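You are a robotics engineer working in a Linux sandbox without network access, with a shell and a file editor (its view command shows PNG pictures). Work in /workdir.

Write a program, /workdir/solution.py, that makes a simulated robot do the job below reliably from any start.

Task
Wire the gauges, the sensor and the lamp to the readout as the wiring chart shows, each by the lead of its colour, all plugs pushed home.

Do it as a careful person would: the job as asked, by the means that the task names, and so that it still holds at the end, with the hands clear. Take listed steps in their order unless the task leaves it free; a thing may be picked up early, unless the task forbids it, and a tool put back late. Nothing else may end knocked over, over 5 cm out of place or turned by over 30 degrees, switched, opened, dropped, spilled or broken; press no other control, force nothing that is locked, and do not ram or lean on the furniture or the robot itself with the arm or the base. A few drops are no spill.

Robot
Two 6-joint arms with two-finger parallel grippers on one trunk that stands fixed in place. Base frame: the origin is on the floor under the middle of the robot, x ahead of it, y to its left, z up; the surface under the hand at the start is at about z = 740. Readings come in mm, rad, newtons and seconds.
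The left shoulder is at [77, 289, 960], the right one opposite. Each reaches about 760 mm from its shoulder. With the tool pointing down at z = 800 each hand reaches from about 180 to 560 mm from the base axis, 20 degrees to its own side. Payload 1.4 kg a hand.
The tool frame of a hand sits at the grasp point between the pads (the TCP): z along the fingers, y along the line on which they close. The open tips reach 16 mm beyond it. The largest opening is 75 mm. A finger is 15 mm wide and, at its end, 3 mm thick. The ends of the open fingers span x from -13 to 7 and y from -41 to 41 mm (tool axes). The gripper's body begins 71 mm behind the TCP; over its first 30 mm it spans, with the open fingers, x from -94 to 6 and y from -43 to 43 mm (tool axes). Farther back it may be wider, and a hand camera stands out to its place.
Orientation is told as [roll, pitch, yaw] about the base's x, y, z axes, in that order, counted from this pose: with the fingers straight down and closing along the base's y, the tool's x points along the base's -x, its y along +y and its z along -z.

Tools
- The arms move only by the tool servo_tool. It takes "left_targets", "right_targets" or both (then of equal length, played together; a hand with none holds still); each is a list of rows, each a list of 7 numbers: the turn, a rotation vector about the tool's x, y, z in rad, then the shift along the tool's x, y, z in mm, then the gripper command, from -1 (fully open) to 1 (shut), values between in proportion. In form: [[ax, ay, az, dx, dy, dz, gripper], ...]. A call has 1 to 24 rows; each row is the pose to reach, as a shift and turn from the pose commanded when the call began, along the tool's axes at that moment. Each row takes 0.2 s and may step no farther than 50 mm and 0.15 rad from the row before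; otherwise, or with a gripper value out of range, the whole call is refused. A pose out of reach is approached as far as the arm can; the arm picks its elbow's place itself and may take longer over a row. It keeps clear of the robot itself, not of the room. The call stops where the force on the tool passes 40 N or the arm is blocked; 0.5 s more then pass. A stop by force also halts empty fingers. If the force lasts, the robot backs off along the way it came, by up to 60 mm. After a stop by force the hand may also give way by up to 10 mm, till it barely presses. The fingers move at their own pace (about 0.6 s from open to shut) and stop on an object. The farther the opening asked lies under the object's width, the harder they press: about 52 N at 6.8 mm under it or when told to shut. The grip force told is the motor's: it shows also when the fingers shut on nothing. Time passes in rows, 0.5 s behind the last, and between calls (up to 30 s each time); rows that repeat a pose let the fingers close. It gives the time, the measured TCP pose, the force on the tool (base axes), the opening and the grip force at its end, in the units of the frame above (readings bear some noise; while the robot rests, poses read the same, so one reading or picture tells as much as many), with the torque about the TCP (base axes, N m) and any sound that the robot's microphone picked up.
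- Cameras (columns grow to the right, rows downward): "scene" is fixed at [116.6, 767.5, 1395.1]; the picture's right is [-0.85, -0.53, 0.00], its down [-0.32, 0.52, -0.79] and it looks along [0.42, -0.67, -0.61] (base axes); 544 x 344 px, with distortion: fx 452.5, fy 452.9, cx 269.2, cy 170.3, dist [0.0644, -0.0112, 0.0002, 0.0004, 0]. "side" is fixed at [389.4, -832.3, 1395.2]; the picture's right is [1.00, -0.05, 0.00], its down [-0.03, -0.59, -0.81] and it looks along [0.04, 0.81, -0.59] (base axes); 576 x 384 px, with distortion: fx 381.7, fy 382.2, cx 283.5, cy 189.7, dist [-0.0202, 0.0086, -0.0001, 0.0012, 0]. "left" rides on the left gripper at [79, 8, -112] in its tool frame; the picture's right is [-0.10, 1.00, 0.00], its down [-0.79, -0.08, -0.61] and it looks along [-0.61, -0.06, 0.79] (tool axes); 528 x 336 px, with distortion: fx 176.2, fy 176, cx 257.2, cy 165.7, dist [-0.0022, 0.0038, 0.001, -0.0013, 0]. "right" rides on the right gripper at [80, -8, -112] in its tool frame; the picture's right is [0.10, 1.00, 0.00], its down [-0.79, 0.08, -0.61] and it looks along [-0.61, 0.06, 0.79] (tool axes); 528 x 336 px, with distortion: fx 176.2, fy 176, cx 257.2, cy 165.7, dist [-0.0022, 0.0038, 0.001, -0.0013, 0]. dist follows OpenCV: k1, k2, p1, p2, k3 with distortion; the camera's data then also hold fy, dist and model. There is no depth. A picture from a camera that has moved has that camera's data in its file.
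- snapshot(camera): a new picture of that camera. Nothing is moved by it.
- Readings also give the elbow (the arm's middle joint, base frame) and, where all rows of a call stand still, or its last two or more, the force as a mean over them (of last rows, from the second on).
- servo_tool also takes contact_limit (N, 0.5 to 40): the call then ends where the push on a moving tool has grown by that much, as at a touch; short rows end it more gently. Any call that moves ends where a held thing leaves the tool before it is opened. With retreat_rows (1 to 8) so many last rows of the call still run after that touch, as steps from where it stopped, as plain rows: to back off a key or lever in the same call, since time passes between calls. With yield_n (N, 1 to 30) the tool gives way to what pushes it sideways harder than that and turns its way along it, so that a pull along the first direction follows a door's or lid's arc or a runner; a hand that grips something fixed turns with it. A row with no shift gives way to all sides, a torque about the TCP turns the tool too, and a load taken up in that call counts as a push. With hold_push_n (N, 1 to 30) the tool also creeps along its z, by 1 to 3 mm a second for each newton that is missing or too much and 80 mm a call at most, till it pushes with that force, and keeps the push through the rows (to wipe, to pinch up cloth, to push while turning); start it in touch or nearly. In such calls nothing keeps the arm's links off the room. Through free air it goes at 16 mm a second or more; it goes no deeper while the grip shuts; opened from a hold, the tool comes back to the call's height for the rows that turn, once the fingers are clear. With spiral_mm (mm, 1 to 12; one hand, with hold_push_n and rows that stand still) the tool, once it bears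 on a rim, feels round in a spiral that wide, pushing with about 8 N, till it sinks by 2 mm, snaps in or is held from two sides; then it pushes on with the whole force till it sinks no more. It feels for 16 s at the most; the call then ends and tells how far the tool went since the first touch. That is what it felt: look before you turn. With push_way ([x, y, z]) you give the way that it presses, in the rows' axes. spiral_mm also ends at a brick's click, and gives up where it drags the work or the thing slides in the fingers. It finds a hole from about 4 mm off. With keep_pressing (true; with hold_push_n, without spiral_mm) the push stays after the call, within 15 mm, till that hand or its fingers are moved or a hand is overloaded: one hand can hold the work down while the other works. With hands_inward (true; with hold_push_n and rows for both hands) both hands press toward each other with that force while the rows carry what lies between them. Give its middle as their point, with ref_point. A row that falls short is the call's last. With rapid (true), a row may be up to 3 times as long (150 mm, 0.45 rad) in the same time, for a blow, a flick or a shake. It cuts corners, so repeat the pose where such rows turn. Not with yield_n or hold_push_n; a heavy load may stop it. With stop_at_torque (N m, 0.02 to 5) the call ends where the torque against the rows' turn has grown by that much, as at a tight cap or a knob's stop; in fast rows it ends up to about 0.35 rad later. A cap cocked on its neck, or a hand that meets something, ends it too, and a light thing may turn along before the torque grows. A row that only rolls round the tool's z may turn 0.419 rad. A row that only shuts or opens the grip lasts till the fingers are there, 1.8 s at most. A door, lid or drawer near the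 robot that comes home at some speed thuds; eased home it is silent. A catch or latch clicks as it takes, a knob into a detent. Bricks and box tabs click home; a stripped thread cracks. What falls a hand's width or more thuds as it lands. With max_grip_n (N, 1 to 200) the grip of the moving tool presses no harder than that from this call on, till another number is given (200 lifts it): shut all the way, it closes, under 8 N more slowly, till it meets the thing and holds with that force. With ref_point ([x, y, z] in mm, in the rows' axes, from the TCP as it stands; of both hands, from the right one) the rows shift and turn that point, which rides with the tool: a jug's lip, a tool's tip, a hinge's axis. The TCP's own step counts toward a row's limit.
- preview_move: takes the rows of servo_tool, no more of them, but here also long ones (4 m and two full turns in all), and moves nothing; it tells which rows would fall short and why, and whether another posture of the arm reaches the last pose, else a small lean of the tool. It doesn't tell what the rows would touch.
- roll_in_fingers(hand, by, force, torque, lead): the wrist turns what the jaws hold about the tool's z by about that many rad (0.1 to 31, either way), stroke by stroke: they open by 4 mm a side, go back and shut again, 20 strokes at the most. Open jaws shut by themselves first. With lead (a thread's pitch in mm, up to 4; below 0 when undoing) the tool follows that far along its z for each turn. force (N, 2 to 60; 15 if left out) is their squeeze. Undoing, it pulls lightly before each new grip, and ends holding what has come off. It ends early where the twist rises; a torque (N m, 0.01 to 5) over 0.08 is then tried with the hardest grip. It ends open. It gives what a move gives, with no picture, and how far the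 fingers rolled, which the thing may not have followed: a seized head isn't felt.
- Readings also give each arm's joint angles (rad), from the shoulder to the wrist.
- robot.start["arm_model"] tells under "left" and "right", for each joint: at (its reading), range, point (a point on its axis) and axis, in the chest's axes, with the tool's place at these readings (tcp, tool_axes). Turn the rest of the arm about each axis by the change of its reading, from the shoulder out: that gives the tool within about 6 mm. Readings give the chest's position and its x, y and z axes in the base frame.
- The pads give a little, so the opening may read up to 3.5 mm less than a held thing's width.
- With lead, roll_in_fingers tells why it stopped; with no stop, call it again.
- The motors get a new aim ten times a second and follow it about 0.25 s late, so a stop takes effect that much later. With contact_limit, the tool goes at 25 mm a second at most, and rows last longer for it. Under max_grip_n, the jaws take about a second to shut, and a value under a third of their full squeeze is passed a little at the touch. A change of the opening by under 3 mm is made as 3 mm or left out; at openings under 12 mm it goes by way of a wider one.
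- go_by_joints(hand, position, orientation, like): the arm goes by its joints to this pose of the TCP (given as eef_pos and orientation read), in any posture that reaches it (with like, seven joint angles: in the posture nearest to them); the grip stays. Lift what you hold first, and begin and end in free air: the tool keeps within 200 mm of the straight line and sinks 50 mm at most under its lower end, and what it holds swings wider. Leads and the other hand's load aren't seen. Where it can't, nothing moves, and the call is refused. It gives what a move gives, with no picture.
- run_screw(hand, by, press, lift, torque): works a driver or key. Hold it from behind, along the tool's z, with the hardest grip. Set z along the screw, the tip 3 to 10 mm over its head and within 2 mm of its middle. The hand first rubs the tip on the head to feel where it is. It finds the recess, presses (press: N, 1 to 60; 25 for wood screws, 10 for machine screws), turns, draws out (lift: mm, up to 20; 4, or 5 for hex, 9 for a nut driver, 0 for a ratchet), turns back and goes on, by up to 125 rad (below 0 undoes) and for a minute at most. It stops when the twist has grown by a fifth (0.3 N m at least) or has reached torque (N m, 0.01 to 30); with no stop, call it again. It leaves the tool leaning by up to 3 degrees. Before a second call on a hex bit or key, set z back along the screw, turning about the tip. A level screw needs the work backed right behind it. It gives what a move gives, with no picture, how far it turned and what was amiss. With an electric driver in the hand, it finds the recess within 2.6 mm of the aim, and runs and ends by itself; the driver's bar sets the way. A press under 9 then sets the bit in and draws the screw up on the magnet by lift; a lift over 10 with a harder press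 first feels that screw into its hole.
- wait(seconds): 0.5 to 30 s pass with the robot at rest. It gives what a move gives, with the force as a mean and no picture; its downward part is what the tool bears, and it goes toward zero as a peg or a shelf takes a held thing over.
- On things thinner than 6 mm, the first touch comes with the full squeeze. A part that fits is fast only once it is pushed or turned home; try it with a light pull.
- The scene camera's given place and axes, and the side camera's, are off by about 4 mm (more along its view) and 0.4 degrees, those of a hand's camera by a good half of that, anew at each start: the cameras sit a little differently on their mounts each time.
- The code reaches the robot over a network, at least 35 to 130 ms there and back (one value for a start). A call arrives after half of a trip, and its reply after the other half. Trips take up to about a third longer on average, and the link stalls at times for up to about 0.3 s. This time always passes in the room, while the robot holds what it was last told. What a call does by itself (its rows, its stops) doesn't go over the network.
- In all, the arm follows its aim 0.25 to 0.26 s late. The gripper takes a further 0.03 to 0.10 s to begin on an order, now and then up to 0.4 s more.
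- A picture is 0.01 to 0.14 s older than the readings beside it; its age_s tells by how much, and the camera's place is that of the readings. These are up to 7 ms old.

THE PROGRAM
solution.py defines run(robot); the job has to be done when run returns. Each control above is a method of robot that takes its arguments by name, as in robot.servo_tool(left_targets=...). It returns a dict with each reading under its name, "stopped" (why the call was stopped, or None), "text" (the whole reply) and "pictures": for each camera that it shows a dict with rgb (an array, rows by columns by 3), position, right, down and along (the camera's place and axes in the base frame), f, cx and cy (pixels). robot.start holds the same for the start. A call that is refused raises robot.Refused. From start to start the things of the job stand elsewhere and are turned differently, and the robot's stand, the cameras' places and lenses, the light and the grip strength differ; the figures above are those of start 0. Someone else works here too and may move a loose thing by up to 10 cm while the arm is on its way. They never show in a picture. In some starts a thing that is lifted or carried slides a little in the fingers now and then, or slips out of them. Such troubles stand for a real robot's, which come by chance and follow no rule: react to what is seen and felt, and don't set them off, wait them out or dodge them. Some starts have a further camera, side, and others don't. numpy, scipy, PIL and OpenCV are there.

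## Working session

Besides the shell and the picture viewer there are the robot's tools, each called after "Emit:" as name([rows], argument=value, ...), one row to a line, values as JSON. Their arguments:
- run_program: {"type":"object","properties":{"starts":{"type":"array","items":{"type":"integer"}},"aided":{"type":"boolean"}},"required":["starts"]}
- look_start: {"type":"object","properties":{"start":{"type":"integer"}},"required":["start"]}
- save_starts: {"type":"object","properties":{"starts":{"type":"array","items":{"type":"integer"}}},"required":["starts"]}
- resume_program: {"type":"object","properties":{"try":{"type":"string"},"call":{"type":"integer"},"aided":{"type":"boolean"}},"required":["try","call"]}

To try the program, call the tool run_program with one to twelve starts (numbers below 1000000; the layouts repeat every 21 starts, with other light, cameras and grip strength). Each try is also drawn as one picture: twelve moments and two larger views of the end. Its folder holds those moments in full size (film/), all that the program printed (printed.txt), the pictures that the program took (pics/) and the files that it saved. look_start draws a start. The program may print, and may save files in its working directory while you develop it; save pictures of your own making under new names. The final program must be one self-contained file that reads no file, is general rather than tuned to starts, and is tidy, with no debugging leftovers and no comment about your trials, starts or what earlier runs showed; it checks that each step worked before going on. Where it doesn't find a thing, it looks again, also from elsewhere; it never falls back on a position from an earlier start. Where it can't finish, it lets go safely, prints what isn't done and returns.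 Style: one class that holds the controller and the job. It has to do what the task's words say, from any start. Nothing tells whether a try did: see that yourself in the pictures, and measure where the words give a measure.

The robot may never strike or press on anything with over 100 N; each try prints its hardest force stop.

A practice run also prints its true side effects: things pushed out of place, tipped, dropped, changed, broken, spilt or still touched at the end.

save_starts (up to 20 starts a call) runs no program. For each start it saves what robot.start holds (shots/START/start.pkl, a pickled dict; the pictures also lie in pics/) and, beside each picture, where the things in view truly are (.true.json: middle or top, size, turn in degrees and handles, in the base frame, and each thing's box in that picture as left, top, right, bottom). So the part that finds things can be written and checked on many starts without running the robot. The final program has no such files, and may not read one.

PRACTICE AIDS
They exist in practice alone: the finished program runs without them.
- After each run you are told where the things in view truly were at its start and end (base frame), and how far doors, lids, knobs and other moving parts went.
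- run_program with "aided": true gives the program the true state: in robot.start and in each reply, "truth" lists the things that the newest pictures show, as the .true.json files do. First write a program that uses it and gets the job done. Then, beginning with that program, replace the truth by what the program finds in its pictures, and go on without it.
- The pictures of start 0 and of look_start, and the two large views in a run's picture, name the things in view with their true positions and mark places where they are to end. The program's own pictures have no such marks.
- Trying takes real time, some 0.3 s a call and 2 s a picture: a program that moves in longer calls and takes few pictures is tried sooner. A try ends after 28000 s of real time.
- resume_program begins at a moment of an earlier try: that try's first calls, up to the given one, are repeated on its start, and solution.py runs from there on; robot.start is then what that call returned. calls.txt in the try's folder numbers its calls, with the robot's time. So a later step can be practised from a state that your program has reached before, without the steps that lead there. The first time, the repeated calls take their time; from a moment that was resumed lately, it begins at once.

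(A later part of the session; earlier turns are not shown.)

```bash
cd /workdir; cat src/30_job.py | sed -n 1,440p
```

```text
# ---------------------------------------------------------------- the robot and its job

class Wiring:
    """The controller and the job.

    The arms' readings are some millimetres and degrees off.  Every picture of the bench from a
    hand's camera gives a fix on that error, and all goals are true poses in the bench frame.
    """

    def __init__(self, robot):
        self.robot, self.reading = robot, robot.start
        start, pictures = robot.start, robot.start["pictures"]
        self.fixed_cameras = [name for name in pictures if name not in HANDS]
        self.to_bench = inverse(locate_bench([View.of(pictures[c]) for c in self.fixed_cameras]))
        chest = self.to_bench @ pose(np.transpose(start["chest axes"]), start["chest position"])
        self.chain = {hand: Chain.of(start["arm_model"][hand], chest) for hand in HANDS}
        self.aim = {hand: self.read(hand) for hand in HANDS}
        self.opening = dict.fromkeys(HANDS, FULL_OPENING)
        self.fixes = {hand: [] for hand in HANDS}
        self.error_model = dict.fromkeys(HANDS)
        self.mounting = {hand: find_mounting([self.in_tool_frame(hand, pictures[hand])])
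                         for hand in HANDS}
        self.held = dict.fromkeys(HANDS)        # the plug's pose in the tool frame
        self.seated = {}                        # socket: colour
        self.maps = {colour: np.zeros(MAP_SHAPE, np.float32) for colour in PIN_LENGTH}
        self.charted = np.zeros(MAP_SHAPE, bool)
        self.colour = None                      # of the lead in work
        self.target = None                      # the socket in work
        self.tether = None                      # where that lead leaves its seated plug
        self.loose = []                         # its plugs that lie on the table
        self.rests = []                         # where they have been laid before
        self.fair_push = USUAL_PUSH             # the most that its plug should need
        self.heard = set()

    # ------------------------------------------------------------ where the hands are

    def read(self, hand):
        rotation = Rotation.from_euler("xyz", self.reading[f"{hand}_orientation"]).as_matrix()
        return self.to_bench @ pose(rotation * (-1, 1, -1), self.reading[f"{hand}_eef_pos"])

    def note(self, reply):
        self.reading = reply
        self.heard.update(sound for sound in ("snap", "pop") if sound in reply["text"].partition("heard")[2])

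    def angles(self, hand):
        return np.array(self.reading[f"{hand}_joint angles"])[JOINTS]

    def width(self, hand):
        return self.reading[f"{hand}_gripper_width"]

    def error_causes(self, hand, angles):
        """How offsets of the joints, the tool and the bench move the tool, each scaled to its size."""
        tool, jacobian = self.chain[hand].jacobian(angles)
        bench = np.eye(6)
        bench[:3, 3:] = np.cross(np.eye(3), tool[:3, 3]).T
        return np.hstack([jacobian * np.radians([0.5, 0.5, 0.7, 2, 2, 2]),
                          np.kron(np.eye(2), tool[:3, :3]) * sizes(3, 1.5),
                          bench * sizes((10, 10, 2), (0.2, 0.2, 1.5))])

    @staticmethod
    def error_link(first, second):
        """The covariance between the errors in two postures, each given as (angles, causes)."""
        distance = np.sum((first[0] - second[0]) ** 2)
        local = np.exp(-distance / 0.8) + 0.2 * np.exp(-distance / 0.03)
        return first[1] @ second[1].T + local * spread(1.5, 0.5)

    def add_fix(self, hand, error, covariance):
        angles, fixes = self.angles(hand), self.fixes[hand]
        for fix in fixes:
            fix[2] += spread(0.4, 0.1) * np.exp(-np.sum((fix[0][0] - angles) ** 2))
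        fixes.append([(angles, self.error_causes(hand, angles)), error, covariance])
        del fixes[:-50]
        links = np.block([[self.error_link(a[0], b[0]) + a[2] * (a is b) for b in fixes]
                          for a in fixes])
        self.error_model[hand] = np.linalg.inv(links)

    def error(self, hand, angles):
        """The nudge from the read pose to the true one in a posture, and its covariance."""
        posture, fixes = (angles, self.error_causes(hand, angles)), self.fixes[hand]
        covariance = self.error_link(posture, posture)
        if not fixes:
            return np.zeros(6), covariance
        links = np.hstack([self.error_link(posture, fix[0]) for fix in fixes])
        gain = links @ self.error_model[hand]
        return gain @ np.concatenate([fix[1] for fix in fixes]), covariance - gain @ links.T

    def where(self, hand):
        return nudge(self.read(hand), self.error(hand, self.angles(hand))[0])

    def posture_for(self, hand, goal):
        """The pose to be read and the joint angles that truly put the tool at the goal, or None."""
        chain = self.chain[hand]
        angles = chain.solve(goal)
        for _ in range(2):
            if angles is None:
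                return None
            read = nudge(goal, -self.error(hand, angles)[0])
            angles = chain.solve(read, angles)
        return None if angles is None else (read, angles)

    def reach(self, hand, goal):
        posture = self.posture_for(hand, goal)
        if posture is None:
            raise Trouble(f"the {hand} hand cannot reach its goal")
        return posture

    def spheres(self, hand):
        spheres = self.chain[hand].spheres(self.angles(hand), self.width(hand))
        spheres[:, :3] = carry(self.where(hand) @ inverse(self.read(hand)), spheres[:, :3])
        return spheres

    # ------------------------------------------------------------ looking

    def in_tool_frame(self, hand, picture):
        return View.of(picture).moved(inverse(self.read(hand)) @ self.to_bench)

    def look(self, hand):
        """A view from the hand's camera at rest, set right by the bench wherever that shows."""
        for _ in range(5):
            before = self.read(hand)
            self.note(self.robot.wait(seconds=0.5))
            if np.linalg.norm(difference(self.read(hand), before)[:3]) < 2:
                break
        self.aim[hand] = self.read(hand)
        return self.place(hand, self.robot.snapshot(camera=hand)["pictures"][hand])

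    def place(self, hand, picture):
        tool = self.where(hand)
        view = self.in_tool_frame(hand, picture).moved(tool @ shift(self.mounting[hand]))
        for other in HANDS:
            view.block(self.spheres(other))
        for corners in hand_hulls(self.width(hand)):
            view.cover(carry(tool, corners))
        if self.held[hand] is not None:
            view.block([(*carry(tool @ self.held[hand], (0, 0, z)), 13) for z in (-30, -15, 0, 15)])
        doubt = self.error(hand, self.angles(hand))[1] + spread(1.5, 0.5)
        correction, covariance, backing = register(view, tool[:3, 3], doubt)
        if backing >= 15:
            self.add_fix(hand, difference(correction @ tool, self.read(hand)), 2 * covariance)
            view = view.moved(self.where(hand) @ inverse(tool))
        return view

    def look_at_table(self, hand):
        """A view that leaves out the plugs that are in."""
        view = self.look(hand)
        view.block([(*carry(socket_frame(name), (0, 0, z)), 11) for name in self.seated for z in (-9, -23)])
        return view

    def tour(self, hand, viewpoints):
        """Go to each of these viewpoints that has room, and pause there."""
        for x, y, z, heading, tilt in viewpoints:
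            goal = tool_pose((x, SIDE[hand] * y, z), SIDE[hand] * heading, tilt)
            if self.room(hand, [goal], GRASP_OPENING) > 5:
                self.opening[hand] = GRASP_OPENING
                self.travel(hand, goal)
                yield

    # ------------------------------------------------------------ moving

    def servo(self, hand, poses, pressing=False, **options):
        """Play poses, as they are to be read; tells whether all were played.

        In free air the poses count from where the tool is, so its lag does not add up.
        """
        for first in range(0, len(poses), 24):
            rows = [twist_of(inverse(self.aim[hand]) @ goal)[[3, 4, 5, 0, 1, 2]].tolist()
                    + [1 - 2 * self.opening[hand] / FULL_OPENING] for goal in poses[first:first + 24]]
            try:
                self.note(self.robot.servo_tool(**{f"{hand}_targets": rows}, **options))
            except self.robot.Refused as refusal:
                raise Trouble(f"a move was refused ({refusal})") from refusal
            short = self.reading["stopped"] or "out of reach" in self.reading["text"]
            self.aim[hand] = self.read(hand) if short else poses[first + len(rows) - 1]
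            if self.held[hand] is not None and self.width(hand) < THINNEST:
                self.held[hand] = None
                raise Trouble(f"the {self.colour} lead has slipped out")
            if self.reading["stopped"]:
                return False
        if not pressing:
            self.aim[hand] = self.read(hand)
        return True

    def glide(self, hand, *goals, step=20, **options):
        """Move straight through true poses."""
        poses = [self.aim[hand]]
        for goal in goals:
            poses += between(poses[-1], self.reach(hand, goal)[0], step, 0.1)
        return self.servo(hand, poses[1:], **options)

    def grip(self, hand, opening, force=200):
        self.opening[hand] = opening
        self.servo(hand, [self.aim[hand]] * 2, pressing=True, max_grip_n=force)

    def obstacles(self):
        boxes = [*HOUSINGS.values(), *FITTINGS, CHART_ROOM]
        for name, (length, half) in product(self.seated, ((32, 8), (46, 3))):
            x, y, z = SOCKETS[name]
            boxes.append((x - length, x, y - half, y + half, z + half) if name in DEVICE_SOCKETS
                         else (x - half, x + half, y - half, y + half, z + length))
        low, high = box_limits(boxes)
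        shelf = carry(self.to_bench, np.reshape(SHELF, (3, 2)).T)
        return np.vstack([low, shelf[0]]), np.vstack([high, shelf[1]])

    def clearance(self, hand, angles, opening, held=None):
        """How far the arm in this posture, with what it holds, keeps off everything that stands."""
        chain = self.chain[hand]
        read = chain.links(angles)[0]
        tool = nudge(read, self.error(hand, angles)[0])
        spheres = chain.spheres(angles, opening)
        spheres[:, :3] = carry(tool @ inverse(read), spheres[:, :3])
        over_table = (spheres[:, 2] - spheres[:, 3])[spheres[:, 3] > 7].min()
        if held is not None:
            plug = carry(tool @ held, [(0, 0, -9), (0, 0, 9), (0, 0, 26)])
            spheres = np.vstack([spheres, np.c_[plug, (9, 9, 3)]])
        return min(over_table, (box_distance(spheres[:, :3], *self.obstacles()) - spheres[:, 3]).min())

    def room(self, hand, goals, opening):
        """The least clearance (mm) or joint slack (degrees) at these poses; -1 if out of reach."""
        least = np.inf
        for goal in goals:
            posture = self.posture_for(hand, goal)
            if posture is None:
                return -1
            least = min(least, self.chain[hand].slack(posture[1]),
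                        self.clearance(hand, posture[1], opening))
            if least < 0:
                break
        return least

    def spare_lead(self, tool, held):
        """How much farther the tool could take a held lead from its seated end."""
        if self.tether is None:
            return np.inf
        tail = tool[:3, 3] - 40 * (tool @ held)[:3, 2]
        return LEAD_SPAN - np.linalg.norm(held[:3, 3]) - np.linalg.norm(tail - self.tether)

    def raised(self, hand, tool, height, back):
        """A pose lifted to this height and drawn back, within the span of a lead that is plugged in."""
        way = back * unit(self.chain[hand].points[0, :2] - tool[:2, 3])
        tool = shift(*way, max(0, height - tool[2, 3])) @ tool
        if self.held[hand] is None or self.tether is None:
            return tool
        lack = np.clip(15 - self.spare_lead(tool, self.held[hand]), 0, 50)
        return shift(*1.5 * lack * unit(self.tether[:2] - tool[:2, 3]), 0) @ tool

    def travel(self, hand, goal, via=()):
        """Rise, swing over by way of the poses `via`, and come down to the goal."""
        chain, here, held = self.chain[hand], self.where(hand), self.held[hand]
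        opening = self.opening[hand] if held is None else 16
        y0, y1 = sorted((here[1, 3], goal[1, 3]))
        crossing = any(y0 - ARCHES[0] < SOCKETS[name][1] < y1 + ARCHES[0]
                       for name, colour in self.seated.items() if held is None or colour != self.colour)
        low = ARCHES[1] if crossing and apart(here, goal) > 70 else 100
        best = (-np.inf, None, None)
        detour = [shift(0, SIDE[hand] * 110, 0) @ nudge(here, difference([*via, goal][0], here) / 2)]
        for height, back, first in ((low, 0, []), (low + 60, 0, []), (low, 40, []), (low + 60, 60, []),
                                    (low - 30, 0, []), (low, 0, detour), (low + 40, 0, detour),
                                    (70, 30, []), (240, 0, []), (250, 130, [])):
            raised = [self.raised(hand, p, height, back) for p in (here, *first, *via, goal)]
            stops = [self.posture_for(hand, p) for p in (*raised, goal)]
            if any(stops[k] is None for k in (0, -2, -1)):
                continue
            over = [stops[0][1]]
            for _, angles in filter(None, stops[1:-1]):
                over += list(np.linspace(over[-1], angles,
                                         2 + int(np.abs(angles - over[-1]).max() / 0.1)))[1:]
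            ends = [chain.solve(p, stop[1])
                    for stop, end in ((stops[0], self.read(hand)), (stops[-2], stops[-1][0]))
                    for p in between(stop[0], end, 20, 1)[:-1]]
            if any(angles is None for angles in ends):
                continue
            way = [chain.links(angles)[0] for angles in over]
            room = min([self.clearance(hand, angles, opening, held) - 15 for angles in over]
                       + [chain.slack(angles) - 4 for angles in over[1:]]
                       + [4 * self.clearance(hand, angles, opening) for angles in ends])
            if held is not None and self.tether is not None:
                spare = [self.spare_lead(p, held) for p in (self.read(hand), stops[-1][0], *way)]
                room = min(room, min(spare) - min(0, min(spare[:2]) - 15))
            if room > best[0]:
                best = (room, way, stops)
            if room > 0:
                break
        room, way, stops = best
        if room < -12:
            raise Trouble(f"the {hand} hand finds no free way")
        poses = [self.aim[hand]]
        for waypoint in (stops[0][0], *way[1:-1], stops[-2][0], stops[-1][0]):
            poses += between(poses[-1], waypoint, 35, 0.14)
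        if not self.servo(hand, poses[1:]) or apart(self.read(hand), poses[-1]) > 30:
            raise Trouble(f"the {hand} hand was stopped on its way")

    def crane_pose(self, hand, place):
        """A pose high over a place on the table, or as near to that as the arm has room."""
        outward = unit(place - self.chain[hand].points[0, :2])
        for back, tilt in product(sorted(range(-90, 211, 30), key=abs), (50, 70, 30)):
            goal = tool_pose((*(place - back * outward), CRANE_HEIGHT), bearing(outward), tilt)
            if self.room(hand, [goal, shift(0, 0, -90) @ goal], 16) > 16:
                return goal
        raise Trouble(f"the {hand} hand has no room to lift the {self.colour} lead")

    def plan_landing(self, hand, place):
        """Where to set a lead's far end down, for it to lie free once the held end is at the place."""
        gaps, side, costs = self.gaps(1), SIDE[hand], {}
        for x, out in product(range(70, 151, 20), range(150, 331, 20)):
            y = side * min(side * place[1] + out, 500)
            trail = np.array([(x - 10, y - side * drag, 0) for drag in range(20, 111, 15)])
            costs[x, y] = (np.maximum(0, 35 - at_places(gaps, trail)).mean()
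                           + np.maximum(0, 85 - off_housings(trail)).mean()
                           + 0.1 * abs(abs(y - place[1]) - 275) + 0.1 * abs(x - 90))
        return np.array(min(costs, key=costs.get))

    def hoist(self, hand, place):
        """Lift a loose lead clear of everything and let its far end down, on the way to the place."""
        landing = self.plan_landing(hand, place)
        pin = (self.crane_pose(hand, landing) @ self.held[hand])[:2, 2]
        top = self.crane_pose(hand, landing + OVERHANG * pin)
        self.travel(hand, top, [self.crane_pose(hand, self.where(hand)[:2, 3])])
        self.note(self.robot.wait(seconds=0.5))
        self.glide(hand, shift(0, 0, -90) @ top, step=25)

    def bear(self, hand, goals, point, force):
        """Command true poses, and as much more as the soft arm gives to a push at the point.

        Poses on the way that are out of reach are left out.
        """
        chain, poses = self.chain[hand], [self.aim[hand]]
        for goal in [goal for goal in goals[:-1] if self.posture_for(hand, goal)] + goals[-1:]:
            angles = self.reach(hand, goal)[1]
            torques = chain.jacobian(angles)[1].T @ np.r_[force, np.cross(point - goal[:3, 3], force)]
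            poses += between(poses[-1], chain.links(angles + (1 + FLEX) * torques / STIFFNESS)[0], 20, 0.1)
        return self.servo(hand, poses[1:], pressing=True)

    # ------------------------------------------------------------ finding the leads

    def chart_table(self, view):
        """Enter what the view shows of the table into the maps of the leads."""
        grid, pixels, seen = table_map(view, LEAD_RADIUS, MAP_STEP)
        seen &= np.linalg.norm(grid - view.eye, axis=-1) < 3.2 * view.eye[2]
        self.charted |= seen
        for colour in PIN_LENGTH:
            marks = sample(likeness(view.rgb, colour).astype(np.float32), pixels) * seen
            if colour == "black":
                marks *= long_marks(marks > 0.3, 50 / MAP_STEP)
            self.maps[colour][seen] = marks[seen]

    def gaps(self, wary):
        """A map of the distance to the other leads and, if wary, to what has not been seen."""
        others = np.max([marks for colour, marks in self.maps.items() if colour != self.colour], 0)
        free = (others < 0.35) & (self.charted | (not wary))
        return MAP_STEP * np.minimum(cv2.distanceTransform(np.uint8(free), cv2.DIST_L2, 3), 99)

    def survey(self, hand, first):
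        """Look over the hand's side of the table for loose plugs, pausing after each look.

        Of two sightings of one plug, the nearer counts.
        """
        sightings = [(0, plug) for plug in self.loose]
        for _ in self.tour(hand, np.roll(VIEWPOINTS, -first, 0)):
            view = self.look_at_table(hand)
            self.chart_table(view)
            sightings += [(np.linalg.norm(plug[:3, 3] - view.eye), plug)
                          for _, plug in find_plugs(view, self.colour)]
            self.loose = [plug for distance, plug in sightings
                          if not any(d < distance and apart(plug, other) < 22 for d, other in sightings)]
            yield

    # ------------------------------------------------------------ taking a plug

    @staticmethod
    def grasp_pose(plug, tilt, yaw):
        """The tool's pose on a lying plug; with no yaw, the camera is on the side of the lead."""
        dip = max(0, -np.degrees(np.arcsin(plug[2, 2])) * np.cos(np.radians(yaw)))
        tool = tool_pose((0, 0, 0), heading_of(plug) + yaw, tilt - dip)
        x, y, z = carry(plug, (0, 0, -6))
        depth = np.interp(tilt, (25, 35), (4, 6)) + carry(tool, FINGERTIPS)[:, 2].min()
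        return shift(*(x, y) - carry(tool, GRIP_POINT)[:2], z - depth) @ tool

    def plan_grasp(self, hand, plug, ways, margin=3):
        """The first of these ways that has room, or None."""
        for way in ways:
            tool = self.grasp_pose(plug, *way)
            outward = shift(*2 * margin * unit(tool[:2, 3] - self.chain[hand].points[0, :2]), 0)
            if (self.room(hand, [shift(0, 0, z) @ tool for z in (0, 45, 90)], opening_for(way)) > margin
                    and self.posture_for(hand, outward @ tool)):
                return way
        return None

    def close_in(self, hand, plug, way):
        """Come down on a lying plug, looking again on the way; gives its pose and the tool's."""
        self.travel(hand, shift(0, 0, HOVER) @ self.grasp_pose(plug, *way))
        view = self.look_at_table(hand)
        found = [other for _, other in find_plugs(view, self.colour, plug[:2, 3], 30)
                 if other[:3, 2] @ plug[:3, 2] > 0.8]
        if not found:
            others = [other for score, other in find_plugs(view, self.colour, plug[:2, 3], 130) if score > 0.75]
            found = [] if any(apart(plug, other) < 50 for other in others) else find_propped(view, self.colour, plug)
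            if not found:
                raise Trouble(f"the {self.colour} plug is not where it was", others)
        guesses = plug_guesses(view, min(found, key=lambda other: apart(plug, other)),
                               self.error(hand, self.angles(hand))[1][2, 2])
        for height in (30, 17, 0, None):
            for k, (plug, doubt, score) in enumerate(guesses):
                plug, doubt, share = fit_plug(view, self.colour, plug, doubt + spread(0.6, 1))
                guesses[k] = (plug, doubt, score + share)
            plug = max(guesses, key=lambda guess: guess[2])[0]
            if height is None:
                return plug, tool
            tool = self.grasp_pose(unrolled(plug), *way)
            if self.room(hand, [tool], self.opening[hand]) < -0.9:
                raise Trouble(f"there is no room round the {self.colour} plug", [unrolled(plug)])
            self.glide(hand, shift(0, 0, height) @ tool, step=10)
            view = self.look(hand)

    def pick(self, hand, plug, way):
        """Lift a lying plug; tells whether it is held deep and flat.

        A plug that stands on edge is taken again with the hand rolled about it, and a cable that
        lies close by is let out by gripping higher.
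        """
        self.opening[hand] = opening = opening_for(way)
        plug, tool = self.close_in(hand, plug, way)
        plug, roll = unrolled(plug), np.copysign(REGRIP_ROLL, roll_of(plug))
        rolled = [shift(0, 0, 1.5) @ plug @ turn([0, 0, angle]) @ inverse(plug) @ tool
                  for angle in (roll, -roll)]
        regrips = [goal for goal in rolled if self.room(hand, [goal], opening) > 0]
        regrips.append(shift(0, 0, 4.5) @ tool)
        while True:
            held = inverse(self.where(hand)) @ plug
            self.grip(hand, 0)
            if self.width(hand) < FLAT_WIDTH or not regrips:
                break
            self.grip(hand, opening)
            self.glide(hand, regrips.pop(0))
        if not self.holds_plug(hand):
            raise Trouble(f"the fingers missed the {self.colour} plug")
        self.lift(hand, held)
        return bool(regrips)

    def holds_plug(self, hand):
        return PLUG_WIDTHS[0] < self.width(hand) < PLUG_WIDTHS[1]
```

```bash
cd /workdir; cat src/30_job.py | sed -n 441,870p
```

```text
    def lift(self, hand, held):
        self.held[hand] = squared(held)
        self.maps[self.colour][:] = 0
        self.loose = []
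        self.glide(hand, shift(0, 0, 40) @ self.where(hand))

    def pinch(self, hand, spot, length, way):
        """Take a lead by its cable, this far from a plug, at a spot that is given like a lying plug."""
        self.opening[hand] = opening_for(way)
        self.travel(hand, shift(0, 0, HOVER) @ self.grasp_pose(spot, *way))
        for height in (25, 10):
            score, spot = find_cable(self.look_at_table(hand), self.colour, spot)
            alike = [other for other in CABLE_WAYS if abs(wrap(other[1] - way[1])) < 40]
            way = score > 0.3 and self.plan_grasp(hand, spot, [way, *alike], 0)
            if not way:
                raise Trouble(f"the {self.colour} lead is not where it can be taken")
            tool, self.opening[hand] = self.grasp_pose(spot, *way), opening_for(way)
            self.glide(hand, shift(0, 0, height) @ tool, step=10)
        for height in range(4, -17, -3):
            self.glide(hand, shift(0, 0, height) @ tool, pressing=True)
            if self.where(hand)[2, 3] - tool[2, 3] > height + 2.2:
                break
        self.grip(hand, 0)
        if not THINNEST < self.width(hand) < 9:
            raise Trouble(f"the fingers missed the {self.colour} lead")
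        ahead = lying_plug(*tool[:2, 3], heading_of(tool) - 180 * (abs(way[1]) > 90))
        self.rests.append(spot @ shift(0, 0, min(length, 130)))
        self.lift(hand, inverse(tool) @ ahead @ shift(0, 0, min(length, 130)))
        return False

    def easy_lie(self, hand, place):
        """The best place for a plug of the lead in work, and its easiest heading at this place.

        A lead that is held by its cable keeps its shape if it is only drawn a short way.
        """
        side = SIDE[hand]
        if self.tether is not None:
            y = self.tether[1]
            return np.array([80, y + side * 180]), bearing(place - (-30, y + side * 70))
        if self.held[hand] is None or self.holds_plug(hand) or not self.rests:
            return np.array([120, side * 290]), side * 15
        return self.rests[-1][:2, 3], heading_of(self.rests[-1])

    def plan_rest(self, hand):
        """The tool's pose to lay the held plug in a free place, where it can be taken from behind."""
        gaps, held, side = self.gaps(1), self.held[hand], SIDE[hand]
        shoulder = self.chain[hand].points[0]
        flip = 180 * (pin_angle(held) > 45)
        slope = np.radians(0 if flip else max(0, pin_angle(held) + 42))
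        laid = (shift(min(0, 5 - 30 * np.sin(slope)), 0, 0) @ turn([0, slope, 0])
                @ turn([0, 0, np.radians(flip)]) @ inverse(held))
        options = []
        for x, y in product(range(20, 221, 25), range(170, 471, 25)):
            place = np.array([x, side * y])
            best, easy = self.easy_lie(hand, place)
            cost = (0.15 * np.linalg.norm(place - best)
                    + sum(max(0, 50 - np.linalg.norm(place - other[:2, 3])) for other in self.rests))
            for roll in range(-90, 91, 15):
                if abs(wrap(roll + flip)) > 105:
                    continue
                plug = lying_plug(*place, bearing(place - shoulder[:2]) + roll)
                line = carry(plug, [(0, 0, z) for z in (-140, -40, -20, 0, 20, 50)])
                free = at_places(gaps, line[1:-1])
                options.append((cost + 4 * max(0, 32 - free[1:].min()) + max(0, 15 - free[0])
                                + 0.5 * max(0, abs(wrap(heading_of(plug) - easy)) - 15)
                                + 1.5 * max(0, 50 - off_housings(line[3:]).min())
                                + max(0, TABLE[0] + 30 - line[0, 0])
                                + 3 * max(0, 55 - self.spare_lead(plug @ laid, held)), plug))
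        options.sort(key=lambda option: option[0])
        fit = self.fit_ways()[0]
        for way, swing, count in ((fit, 15, 60), (fit, 0, 120), (FROM_BEHIND[1], 0, 400)):
            for _, plug in options[:count]:
                tools = (self.grasp_pose(plug, *way), plug @ laid)
                swung = [self.grasp_pose(plug, way[0], yaw) for yaw in (swing, -swing)]
                if (self.room(hand, [*tools, *(shift(0, 0, 90) @ tool for tool in tools)], 40) > 6
                        and self.room(hand, swung, GRASP_OPENING) > 1):
                    self.rests.append(plug)
                    return plug @ laid
        raise Trouble(f"there is no place to lay the {self.colour} plug")

    def put_down(self, hand):
        """Lay the held lead out; a plug that dangles from its cable is drawn straight."""
        tool, place = self.plan_rest(hand), self.rests[-1][:2, 3]
        above = start = shift(0, 0, 30) @ tool
        if not self.holds_plug(hand):
            way = place - tool[:2, 3]
            beyond = shift(*way, np.linalg.norm(way) + 20) @ tool
            if self.room(hand, between(above, beyond, 25, 1), 16) > 15:
                start = beyond
        elif self.tether is None:
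            self.hoist(hand, place)
            self.loose = self.rests[-1:]
        self.travel(hand, start)
        self.glide(hand, above)
        self.look(hand)
        self.glide(hand, shift(0, 0, 1) @ tool, step=10)
        self.let_go(hand, GRASP_OPENING)
        self.glide(hand, shift(0, 0, 40) @ tool)

    def let_go(self, hand, opening):
        self.held[hand] = None
        self.grip(hand, opening)

    def fit_ways(self):
        return FOR_DEVICE if self.target in DEVICE_SOCKETS else FOR_READOUT

    def picks(self, hand, plugs):
        """The ways to pick up one of these plugs, the best first, as (ready, action, arguments)."""
        gaps, choices = self.gaps(0), []
        for plug in plugs:
            choices += [(max(0, 25 - at_places(gaps, plug[:3, 3])) + extra, plug, ways) for extra, ways in
                        ((0, self.fit_ways()), (4, FROM_BEHIND), (8, FROM_AHEAD), (25, ASKEW))]
        for _, plug, ways in sorted(choices, key=lambda choice: choice[0]):
            way = self.plan_grasp(hand, plug, ways, 8 if ways is ASKEW else 3)
            if way:
                looped = self.tether is not None and not -25 < SIDE[hand] * heading_of(plug) < 110
                yield ways is self.fit_ways() and (bool(self.rests) or not looped), self.pick, (plug, way)

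    def pinches(self, hand, shunned):
        """The ways to take the lead in work by its cable, the nearest to a loose plug first."""
        gaps, choices = self.gaps(0), []
        plugs = self.loose or [lying_plug(*self.easy_lie(hand, np.zeros(2))[0], 0)]
        for spot in cable_spots(self.maps[self.colour]):
            plug = min(plugs, key=lambda other: apart(other, spot))
            if spot[:3, 2] @ (plug - spot)[:3, 3] < 0:
                spot = spot @ turn([np.pi, 0, 0])
            length = apart(plug, spot)
            span = 0 if self.tether is None else np.linalg.norm(spot[:3, 3] - self.tether)
            if span and carry(inverse(spot), plug[:3, 3])[2] < 0.85 * length:
                length = max(length, LEAD_SPAN - span)
            if (apart(plug, spot) > 35 and max(span, length) < LEAD_SPAN and not shunned(plug)
                    and at_places(gaps, spot[:3, 3]) > 12):
                choices.append((length, spot))
        for margin, (length, spot) in product((6, 1), sorted(choices, key=lambda choice: choice[0])[:24]):
            way = self.plan_grasp(hand, spot, CABLE_WAYS, margin)
            if way:
                yield False, self.pinch, (spot, length, way)

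    def options(self, hand):
        """The ways to take the lead in work, the best first.

        A lead keeps its bend and loops unless the plug from which it bends outward goes in first.
        """
        def shunned(plug):
            return (self.tether is None and len(self.rests) < 3
                    and SIDE[hand] * bend_of(plug, self.maps[self.colour]) < -10)

        yield from self.picks(hand, [plug for plug in self.loose if not shunned(plug)])
        yield from self.pinches(hand, shunned)
        yield from self.picks(hand, [plug for plug in self.loose if shunned(plug)])

    def fetch(self, hand, failures):
        """Take a loose plug so that it can go in, or else lay it better; tells which was done.

        After failures, it looks from elsewhere and passes over the options that seemed best.
        """
        skip = (failures + 1) // 3
        if failures > 1 or not (self.loose and any(self.options(hand))):
            for _ in self.survey(hand, failures // 2):
                if len(self.loose) > (self.tether is None) and any(self.options(hand)):
                    break
        options = list(islice(self.options(hand), skip + 1))
        if not options:
            raise Trouble(f"no {self.colour} plug is found within reach")
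        ready, action, arguments = options[skip % len(options)]
        if action(hand, *arguments) and ready:
            if abs(pin_angle(self.held[hand]) + 92 - self.fit_ways()[0][0]) < 9:
                return True
        self.put_down(hand)
        return False

    # ------------------------------------------------------------ plugging in

    def check_held(self, hand):
        """Measure the plug's pose in the fingers anew; gives the line of sight to it."""
        view = self.look(hand).moved(inverse(self.where(hand)))
        if not self.holds_plug(hand):
            raise Trouble(f"the {self.colour} plug has slipped out")
        held, clear = find_held(view, self.colour, self.held[hand])
        if clear > 2:
            self.held[hand] = held
        return unit((held[:3, 3] - view.eye) * (1, 0, 1))

    def room_to_plug(self, hand, socket):
        tools = [socket @ shift(0, 0, z) @ inverse(self.held[hand]) for z in (-16, -55)]
        return np.clip(self.room(hand, tools, RELEASE_OPENING), -1, 10)

    def plan_socket(self, hand, name):
        """The socket's frame, turned about its axis and leant a little to give the arm room.

        At the readout the slack hangs in the hand's heading, so that should not point at its other end.
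        """
        headings, crosswise = np.zeros(1), 0
        if name in READOUT_SOCKETS:
            headings = SIDE[hand] * np.arange(-195, 111, 5)
            crosswise = np.minimum(np.abs(wrap(headings - bearing(self.tether - SOCKETS[name]))), 50) / 5
        for lean in (0, 3, -3):
            frames = [shift(SOCKETS[name]) @ turn([0, 0, np.radians(heading)])
                      @ pose(socket_frame(name)[:3, :3]) @ turn([0, np.radians(lean), 0])
                      for heading in headings]
            rooms = np.array([self.room_to_plug(hand, frame) for frame in frames])
            rating = (rooms + np.convolve(rooms, np.ones(5) / 10)[2:-2] + crosswise
                      - 15 * (SIDE[hand] * headings < -90))
            if rooms.max() > ROOM_TO_PLUG:
                return frames[np.argmax(np.where(rooms > ROOM_TO_PLUG, rating, -np.inf))]
        raise Trouble(f"there is no room for the {hand} hand at socket {name}")

    def pin_goal(self, hand, socket, place):
        """The tool's pose that has the pin's tip at a place in the socket's frame."""
        return socket @ shift(place) @ inverse(self.held[hand] @ pin_tip(self.colour))

    def pin_place(self, hand, socket):
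        tool = nudge(self.where(hand), FLEX * difference(self.read(hand), self.aim[hand]))
        return (inverse(socket) @ tool @ self.held[hand] @ pin_tip(self.colour))[:3, 3]

    def press(self, hand, socket, spot, force, rocking=0):
        """Push the pin on at a spot, rocking it round the socket's mouth; gives its depth."""
        depth = max(self.pin_place(hand, socket)[2], -1) + 1.2 * np.sign(force + 0.1)
        around = np.linspace(0, 2 * np.pi, 6, endpoint=False) if rocking else []
        leans = [(rocking * np.cos(a), rocking * np.sin(a), 0) for a in around] + [(0, 0, 0)]
        self.bear(hand, [self.pin_goal(hand, socket @ turn(lean), (*spot, depth)) for lean in leans],
                  socket[:3, 3], force * socket[:3, 2])
        return self.pin_place(hand, socket)[2]

    def probe(self, hand, socket, spot):
        """How deep the pin goes at this spot under a light push."""
        for depth in (-8, -4):
            self.glide(hand, self.pin_goal(hand, socket, (*spot, depth)))
        for force in (0, 2):
            depth = self.press(hand, socket, spot, force)
        for _ in range(8):
            before, depth = depth, self.press(hand, socket, spot, 4)
            if depth < before + 0.7:
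                break
        return self.press(hand, socket, spot, 6)

    def back_off(self, hand, socket, depth):
        """Take the push off the pin and draw it back to this depth."""
        place = (*self.pin_place(hand, socket)[:2], depth)
        self.bear(hand, [self.pin_goal(hand, socket, place)], socket[:3, 3], np.zeros(3))

    def approach(self, hand, socket):
        """Bring the pin before the socket; at the readout, so that the slack stays behind."""
        goal = self.pin_goal(hand, socket, (0, 0, -30))
        offsets = (55, 40, 25) if self.target in READOUT_SOCKETS else ()
        for start in (shift(x, 0, 0) @ goal for x in offsets):
            if self.room(hand, [start, *between(start, goal, 20, 1)], 16) > 8:
                self.travel(hand, start)
                return self.glide(hand, goal)
        return self.travel(hand, goal)

    def line_up(self, hand, socket):
        """See where the plug sits in the fingers, and feel how far off the housing's face is.

        Tells whether both agree and leave the hand room.
        """
        self.check_held(hand)
        self.glide(hand, self.pin_goal(hand, socket, (0, 0, -14)))
        sight = self.check_held(hand)
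        short = self.probe(hand, socket, BESIDE)
        self.back_off(hand, socket, min(short, 8) - 6)
        if abs(short) > 9:
            return False
        self.held[hand] = squared(shift(-short * sight / (sight @ self.held[hand][:3, 2]))
                                  @ self.held[hand])
        if abs(self.held[hand][0, 3] - GRIP_POINT[0]) > 6:
            raise Trouble(f"the {self.colour} plug sits badly in the fingers")
        return self.room_to_plug(hand, socket) > 0.5

    def push_home(self, hand, socket, spot):
        """Push harder and harder while the pin goes in; gives that force, and the depth once it eases."""
        for force in PUSHES:
            depth = self.press(hand, socket, spot, force, ROCKING)
            if "snap" in self.heard or self.reading["stopped"] or not 1.5 + force / 20 < depth < 22:
                break
        if "snap" in self.heard:
            self.press(hand, socket, spot, 20, ROCKING / 2)
        depth = self.press(hand, socket, spot, 6, ROCKING / 2)
        self.press(hand, socket, spot, 0)
        return force, depth

    def draw_out(self, hand, socket, spot):
        for force in (2, 5, *PUSHES):
            if self.press(hand, socket, spot, -force, ROCKING) < 0:
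                break
        self.heard.clear()

    def sweep(self, hand, socket, forward, outward):
        """Wipe cables from round a socket of the readout with the pin, as far as there is room."""
        down = self.pin_goal(hand, socket, (0, 0, 0))
        line = np.array([forward, SIDE[hand] * outward])
        for back, share in ((18, 1), (13, 1), (18, 0.6), (13, 0.6), (13, 0.35)):
            start, end = -back * unit(line), share * line
            stroke = [shift(*place, z) @ down
                      for place, z in ((start, 20), (start, 0), ((0, 0), 0), (end, 0), ((0, 0), 0))]
            if self.room(hand, stroke, 16) > 0:
                self.glide(hand, *stroke, step=8)
                break

    def seat(self, hand, socket, sweeps):
        """Feel for the socket and push the plug in; tells whether it is home, else it is out again.

        A plug that sticks on the way, or snaps but springs back, has a cable under it.
        """
        for spot in SEARCH:
            if self.probe(hand, socket, spot) > 1.2:
                spot = self.pin_place(hand, socket)[:2]
                self.heard.discard("snap")
                force, depth = self.push_home(hand, socket, spot)
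                snapped = "snap" in self.heard
                if snapped and force <= self.fair_push and depth > PIN_LENGTH[self.colour] - SPRING_BACK:
                    return True
                if snapped or depth > 4:
                    self.fair_push += 2 * snapped
                    self.draw_out(hand, socket, spot)
                    self.back_off(hand, socket, -20)
                    if not sweeps:
                        return False
                    socket = socket @ shift(*spot, 0)
                    self.sweep(hand, socket, *sweeps[0])
                    return self.seat(hand, socket, sweeps[1:])
            self.back_off(hand, socket, -6)
        return False

    def insert(self, hand):
        """Put the held plug into the socket in work and let go."""
        if self.tether is None:
            self.hoist(hand, SOCKETS[self.target][:2])
        for _ in range(2):
            socket = self.plan_socket(hand, self.target)
            self.approach(hand, socket)
            if "pop" in self.heard:
                raise Trouble("a plug has come out")
            if self.line_up(hand, socket) and self.seat(hand, socket, SWEEPS * (self.target in READOUT_SOCKETS)):
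                break
            self.glide(hand, self.pin_goal(hand, socket, (0, 0, -30)))
        else:
            raise Trouble(f"the {self.colour} plug did not go home")
        self.let_go(hand, RELEASE_OPENING)
        self.seated[self.target] = self.colour
        for back in (30, 22, 14):
            away = [shift(0, 0, height) @ self.where(hand) @ shift(0, 0, -back) for height in (15, 60)]
            if self.room(hand, away, RELEASE_OPENING) > 1:
                break
        self.glide(hand, *away)

    # ------------------------------------------------------------ the job

    def inspect(self):
        """Look whether the plugs that were put in are still there, and strike off those that are not."""
        shares = {name: [] for name in self.seated}
        for hand in HANDS:
            self.park(hand)
        for hand in HANDS:
            with suppress(Trouble):
                for _ in self.tour(hand, CHECKPOINTS):
                    view = self.look(hand)
                    for name, colour in self.seated.items():
                        shares[name].append(seated_share(view, name, colour))
            self.park(hand)
        for name, seen in shares.items():
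            if max((share for share in seen if share is not None), default=1) < 0.15:
                print(f"The {self.seated.pop(name)} plug has come out at {name}.")
        self.heard.clear()

    def recover(self, hand):
        """Lay down whatever the hand still holds, and lift the hand clear."""
        with suppress(Trouble):
            if self.held[hand] is not None:
                self.put_down(hand)
        if self.opening[hand] == 0:
            self.let_go(hand, GRASP_OPENING)

    def park(self, hand):
        goal = tool_pose((-60, SIDE[hand] * 420, 200), SIDE[hand] * 10)
        self.opening[hand] = GRASP_OPENING
        for _ in range(3):
            with suppress(Trouble):
                if apart(self.where(hand), goal) > 30:
                    self.travel(hand, goal)
                return
            with suppress(Trouble):
                self.glide(hand, shift(0, 0, 30) @ self.where(hand))

    def wire_lead(self, hand, colour, device, socket):
        """Plug a lead in at its instrument and then at the readout."""
        self.colour, self.target = colour, None
        for _ in range(ATTEMPTS):
            empty = [name for name in (device, socket) if name not in self.seated]
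            if not empty:
                return
            if empty[0] != self.target:
                self.target, other = empty[0], socket if empty[0] == device else device
                self.tether = carry(socket_frame(other), (0, 0, -44)) if other in self.seated else None
                failures, self.fair_push, self.loose, self.rests = 0, USUAL_PUSH, [], []
            try:
                if self.fetch(hand, failures):
                    self.insert(hand)
                failures = 0
            except Trouble as trouble:
                print(f"Trying again: {trouble}.")
                failures = 0 if self.held[hand] is not None else failures + 1
                self.loose = trouble.plugs
                self.recover(hand)
            if "pop" in self.heard:
                self.inspect()

    def wire(self):
        for hand in HANDS:
            self.look(hand)
            self.park(hand)
        for _ in range(2):
            for hand in HANDS:
                for lead in WIRING[hand]:
                    self.wire_lead(hand, *lead)
                self.park(hand)
            self.inspect()
            if len(self.seated) == len(SOCKETS):
                break
        empty = [name for name in SOCKETS if name not in self.seated]
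        print(f"Not done: no plug is in at {', '.join(empty)}." if empty else "All plugs are home.")
```

```bash
cd /workdir; for s in 42 43 44 45 46 48 49 50 52 53 54 55; do echo $s $(grep -E "^variant|VIA|^AFTER" runs/038_start$s/log.txt | tr '\n' ' '); done; cat harness.py
```

```text
42 variant 3 AFTER 2 24 AFTER 3 40 AFTER TRIG 56
43 variant 4 VIA [-70. 0. 10.] AFTER 3 19 VIA [-55. 0. 10.] AFTER 2 36 VIA [-70. 0. 10.] AFTER TRIG 58
44 variant 1 VIA [-32. -24. 70.] AFTER 3 19 VIA [-10. -18. 30.] AFTER 2 35 VIA [-25. 31. 50.] AFTER TRIG 57
45 variant 2 VIA [40. 0. 40.] AFTER 3 19 VIA [60. 0. 70.] AFTER 2 35 VIA [ 60. 0. 100.] AFTER TRIG 56
46 variant 3 AFTER 2 17 AFTER 3 33 AFTER TRIG 63
48 variant 1 VIA [-48. -37. 60.] AFTER 3 25 VIA [-10. -18. 20.] AFTER 2 41 VIA [-25. 31. 60.] AFTER TRIG 70
49 variant 2 VIA [ 60. 0. 110.] AFTER 3 18 VIA [60. 0. 70.] AFTER 2 34 VIA [ 60. 0. 100.] AFTER TRIG 51
50 variant 3 AFTER 2 17 AFTER 3 33 AFTER TRIG 49
52 variant 1 VIA [-48. -37. 60.] AFTER 3 19 VIA [-10. -18. 30.] AFTER 2 35 VIA [-38. 46. 30.] AFTER TRIG 57
53 variant 2 VIA [ 60. 0. 120.] AFTER 3 27 VIA [60. 0. 60.] AFTER 2 43 VIA [ 60. 0. 110.] AFTER TRIG 60
54 variant 3 AFTER 2 17 AFTER 3 39 AFTER TRIG 55
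55 variant 4 VIA [-70. 0. 10.] AFTER 3 25 VIA [-55. 0. 10.] AFTER 2 43 VIA [-70. 0. 10.] AFTER TRIG 60
"""Development wrapper: logs, overlays, states for resuming."""
import inspect, re, pickle, os, glob, numpy as np, cv2, time
import wiring
from wiring import *
import builtins
LOG=[None]
def print(*a):
    if LOG[0] is None: builtins.print(*a)
    else: builtins.print(*a,file=LOG[0],flush=True)
wiring.print=print
np.set_printoptions(precision=1,suppress=True,linewidth=220)
LAST={}
def tap(name):
    f=getattr(wiring,name)
    def g(*a,**k): LAST[name]=r=f(*a,**k); return r
    setattr(wiring,name,g)
for n in ('register','find_held','find_plugs','find_cable'): tap(n)
def overlay(view,k=2,extra=(),edges=True):
    im=cv2.resize((255*(view.rgb/255)**.75).astype(np.uint8),None,fx=k,fy=k,interpolation=cv2.INTER_CUBIC)
    def dots(P,c):
        for u in (view.project(P)+.5)*k-.5:
            if np.isfinite(u).all() and abs(u).max()<5000: cv2.circle(im,tuple(int(round(x*16)) for x in u),12,c,-1,cv2.LINE_AA,4)
    if edges:
        P=bench_edges(view)[0]
        if len(P): dots(P,(255,0,255))
        dots(np.array([p for p in SOCKETS.values() if (p-view.eye)@view.frame[:3,2]>20]).reshape(-1,3),(0,255,0))
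    for plug in extra:
        dots(carry(plug,box_outline(np.zeros(3),PLUG_HALF,PLUG_ROUNDING,carry(inverse(plug),view.eye),3)[0]),(0,255,255)); dots(carry(plug,[(0,0,z) for z in (18,22,26,30)]),(255,255,0))
    return im
class Enough(Exception): pass
LIMIT=[1e9]
class Spy:
    def __init__(s,robot,job): s._r=robot; s._j=job; s.start=robot.start; s.Refused=robot.Refused; s.n=0; s.truth=None
    def __getattr__(s,name):
        f=getattr(s._r,name)
        def call(**kw):
            r=f(**kw); s.n+=1; s.truth=r.get('truth')
            m=re.search(r'heard[^\n]*',r['text'])
            if m: print('   SOUND',s.n,m[0][:70])
            if r.get('stopped'): print('   STOP',s.n,r['stopped'])
            elif 'out of reach' in r['text']: print('   REACH',s.n)
            s._j.watch()
            if r.get('t',0)>LIMIT[0]: print('TIME LIMIT'); raise Enough
            return r
        return call
def lie(p): return '%s h%.0f'%(p[:2,3].round(),heading_of(p))
def hd(p): return '%s a%.0f'%(p[[0,2],3],pin_angle(p))
class Dev(Wiring):
    def __init__(s,robot,state=None):
        spy=Spy(robot,s); s.k=0; LOG[0]=open('log.txt','w')
        if state:
            s.__dict__.update(pickle.load(open(glob.glob(f'/workdir/runs/{state[0]}*/state_{state[1]}.pkl')[0],'rb'))); s.robot=spy; spy.n=s.calls
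        else: super().__init__(spy); pickle.dump(robot.start,open('start.pkl','wb'))
    def mark(s,name):
        s.calls=s.robot.n
        if name.endswith('held') and os.path.exists(f'state_{name}.pkl'): name+=str(s.calls)
        print('MARK',name,'call',s.calls,'t',s.reading['t'],'look',s.k)
        d={k:v for k,v in s.__dict__.items() if k not in('robot','last','raw')}; d['reading']={k:v for k,v in s.reading.items() if k!='pictures'}
        pickle.dump(d,open(f'state_{name}.pkl','wb'))
    def place(s,hand,picture):
        tool=s.where(hand); view=super().place(hand,picture); c,_,backing=LAST['register']; corr=difference(c@tool,tool)
        s.k+=1; s.last=view
        print(f'  look {s.k} {hand} call {s.robot.n} backing',round(backing),'corr',corr[:3],np.degrees(corr[3:]),s.versus(hand))
        v=replace(view,rgb=view.rgb.astype(np.uint8),blocked=view.blocked.astype(np.uint8))
        pickle.dump(dict(view=v,raw={k:x for k,x in picture.items() if k!='rgb'},reading={k:x for k,x in s.reading.items() if k!='pictures'},hand=hand,tool=s.where(hand),read=s.read(hand),held=s.held[hand],truth=s.truth(),colour=s.colour,mount=s.mounting[hand],width=s.width(hand),seated=dict(s.seated)),open(f'look_{s.k:03d}.pkl','wb'))
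        return view
    def truth(s):
        if not s.robot.truth: return []
        O=pickle.load(open('/workdir/O.pkl','rb'))[int(os.getcwd().split('start')[-1].split('_')[0])%21]
        return [(t['name'],np.array(t['centre'])-(*O[:2],740),t['yaw'],t['tilt']) for t in s.robot.truth if t['name'].endswith('plug')]
    def versus(s,hand):
        T=s.truth()
        if not T or s.held[hand] is None: return ''
        P=s.where(hand)@s.held[hand]; t=min(T,key=lambda t:np.linalg.norm(t[1]-P[:3,3]))
        mid=(PIN_LENGTH[t[0].split()[0]]-12)/2
        return 'T-e %s tilt %d/%.0f'%((carry(inverse(P),t[1])-(0,0,mid)).round(1),t[3],np.degrees(np.arccos(abs(P[2,2]))))
    def survey(s,hand,first):
        for _ in super().survey(hand,first):
            print('  survey',s.k,*['%.2f %s;'%(c,lie(p)) for c,p in LAST['find_plugs']]); yield
    def pick(s,hand,plug,way):
        print('  PICK',lie(plug),way,'t',s.reading['t']); r=super().pick(hand,plug,way); print('  held',s.k,r,'w',s.width(hand),hd(s.held[hand]),s.versus(hand)); return r
    def close_in(s,hand,plug,way):
        r=super().close_in(hand,plug,way); print('  closed roll %.0f pitch %.0f bend %.0f'%(roll_of(r[0]),np.degrees(np.arcsin(-r[0][2,2])),bend_of(plug,s.maps[s.colour]))); return r
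    def tour(s,hand,vps):
        for _ in super().tour(hand,vps):
            yield
            if vps is CHECKPOINTS: print('  inspect',s.k,{n[:4]:round(float(x),1) for n,c in s.seated.items() if (x:=seated_share(s.last,n,c)) is not None})
    def sweep(s,hand,socket,*way):
        print('  SWEEP',way); super().sweep(hand,socket,*way)
    def pinch(s,hand,spot,length,way):
        print('  PINCH len %.0f'%length,'at',lie(spot),way); super().pinch(hand,spot,length,way); print('  held',s.k,'w',s.width(hand)); return False
    def plan_rest(s,hand):
        t=super().plan_rest(hand); print('  REST',lie(t@s.held[hand])); return t
    def check_held(s,hand,*a):
        r=super().check_held(hand,*a); print('  check',s.k,'clear %.1f w'%LAST['find_held'][1],s.width(hand),hd(LAST['find_held'][0]),s.versus(hand)); return r
    def plan_socket(s,hand,name):
        s.mark(f'{name}_held'); f=super().plan_socket(hand,name); print('  socket',name,'heading %.0f'%heading_of(f),'lean %.0f'%np.degrees(np.arccos(min(1,f[:3,2]@socket_frame(name)[:3,2])))); return f
    def grip(s,hand,opening,*a):
        super().grip(hand,opening,*a)
        if opening==0: print('  grip w',s.width(hand))
    def watch(s):
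        T=s.truth(); W=s.__dict__.setdefault('watched',{})
        for name,c in s.seated.items():
            fr=socket_frame(name); C=[t for t in T if t[0].startswith(c)]
            if not C: continue
            t=min(C,key=lambda t:np.linalg.norm(t[1]-carry(fr,(0,0,-16))))
            p=np.r_[carry(inverse(fr),t[1])+(0,0,16-(PIN_LENGTH[c]-12)/2),t[3]/3]
            if np.linalg.norm(p[:3])>60: continue
            if name not in W or np.abs(W[name]-p).max()>1.2:
                W[name]=p; print('  WATCH',s.robot.n,name,p[:3].round(),t[3],[f.function for f in inspect.stack(0)[3:9] if f.filename.endswith('wiring.py')])
    def line_up(s,hand,socket):
        r=super().line_up(hand,socket); print('  lined',r,hd(s.held[hand]),s.versus(hand)); return r
    def plan_landing(s,hand,place):
        r=super().plan_landing(hand,place); print('  landing',r); return r
    def fetch(s,hand,failures):
        s.mark(f'fetch{s.robot.n}'); return super().fetch(hand,failures)
    def insert(s,hand):
        try: super().insert(hand)
        finally:
            if s.target in s.seated: s.mark(f'{s.target}_done'); print('DONE',s.target,'t',s.reading['t'])
    def seat(s,hand,socket,*a):
        s.heard.discard('snap'); r=super().seat(hand,socket,*a); s.heard.discard('snap'); return r
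    def let_go(s,hand,opening):
        if opening==RELEASE_OPENING and getattr(s,'target',None): s.seated[s.target]=s.colour; s.watch()
        super().let_go(hand,opening)
    def press(s,hand,socket,spot,force,*a):
        r=super().press(hand,socket,spot,force,*a)
        T=[t for t in s.truth() if t[0].startswith(s.colour)]; tr=''
        if T:
            t=min(T,key=lambda t:np.linalg.norm(t[1]-socket[:3,3])); tr='true %s %d'%((carry(inverse(socket),t[1])+(0,0,16+PIN_LENGTH[s.colour]-(PIN_LENGTH[s.colour]-12)/2)).round(),t[3])
        if abs(force)>4 or 'snap' in s.heard: print('  press',force,s.pin_place(hand,socket).round(1),'F',(s.reading[hand+'_ft_force']@socket[:3,:3]).round(),'snap' in s.reading['text'],tr)
        return r
def pivoted(held,angle):
    P=np.array([-5,0,2.5]); return shift(P)@turn([0,np.radians(angle-pin_angle(held)),0])@shift(-P)@held
def getlook(run,k):
    d=pickle.load(open(glob.glob(f'/workdir/runs/{run}*/look_{k:03d}.pkl')[0],'rb')); v=d['view']; d['view']=replace(v,rgb=v.rgb.astype(np.float32),blocked=v.blocked.astype(np.float32))
    for c in hand_hulls(d['width']): d['view'].cover(carry(d['tool'],c))
    return d
```

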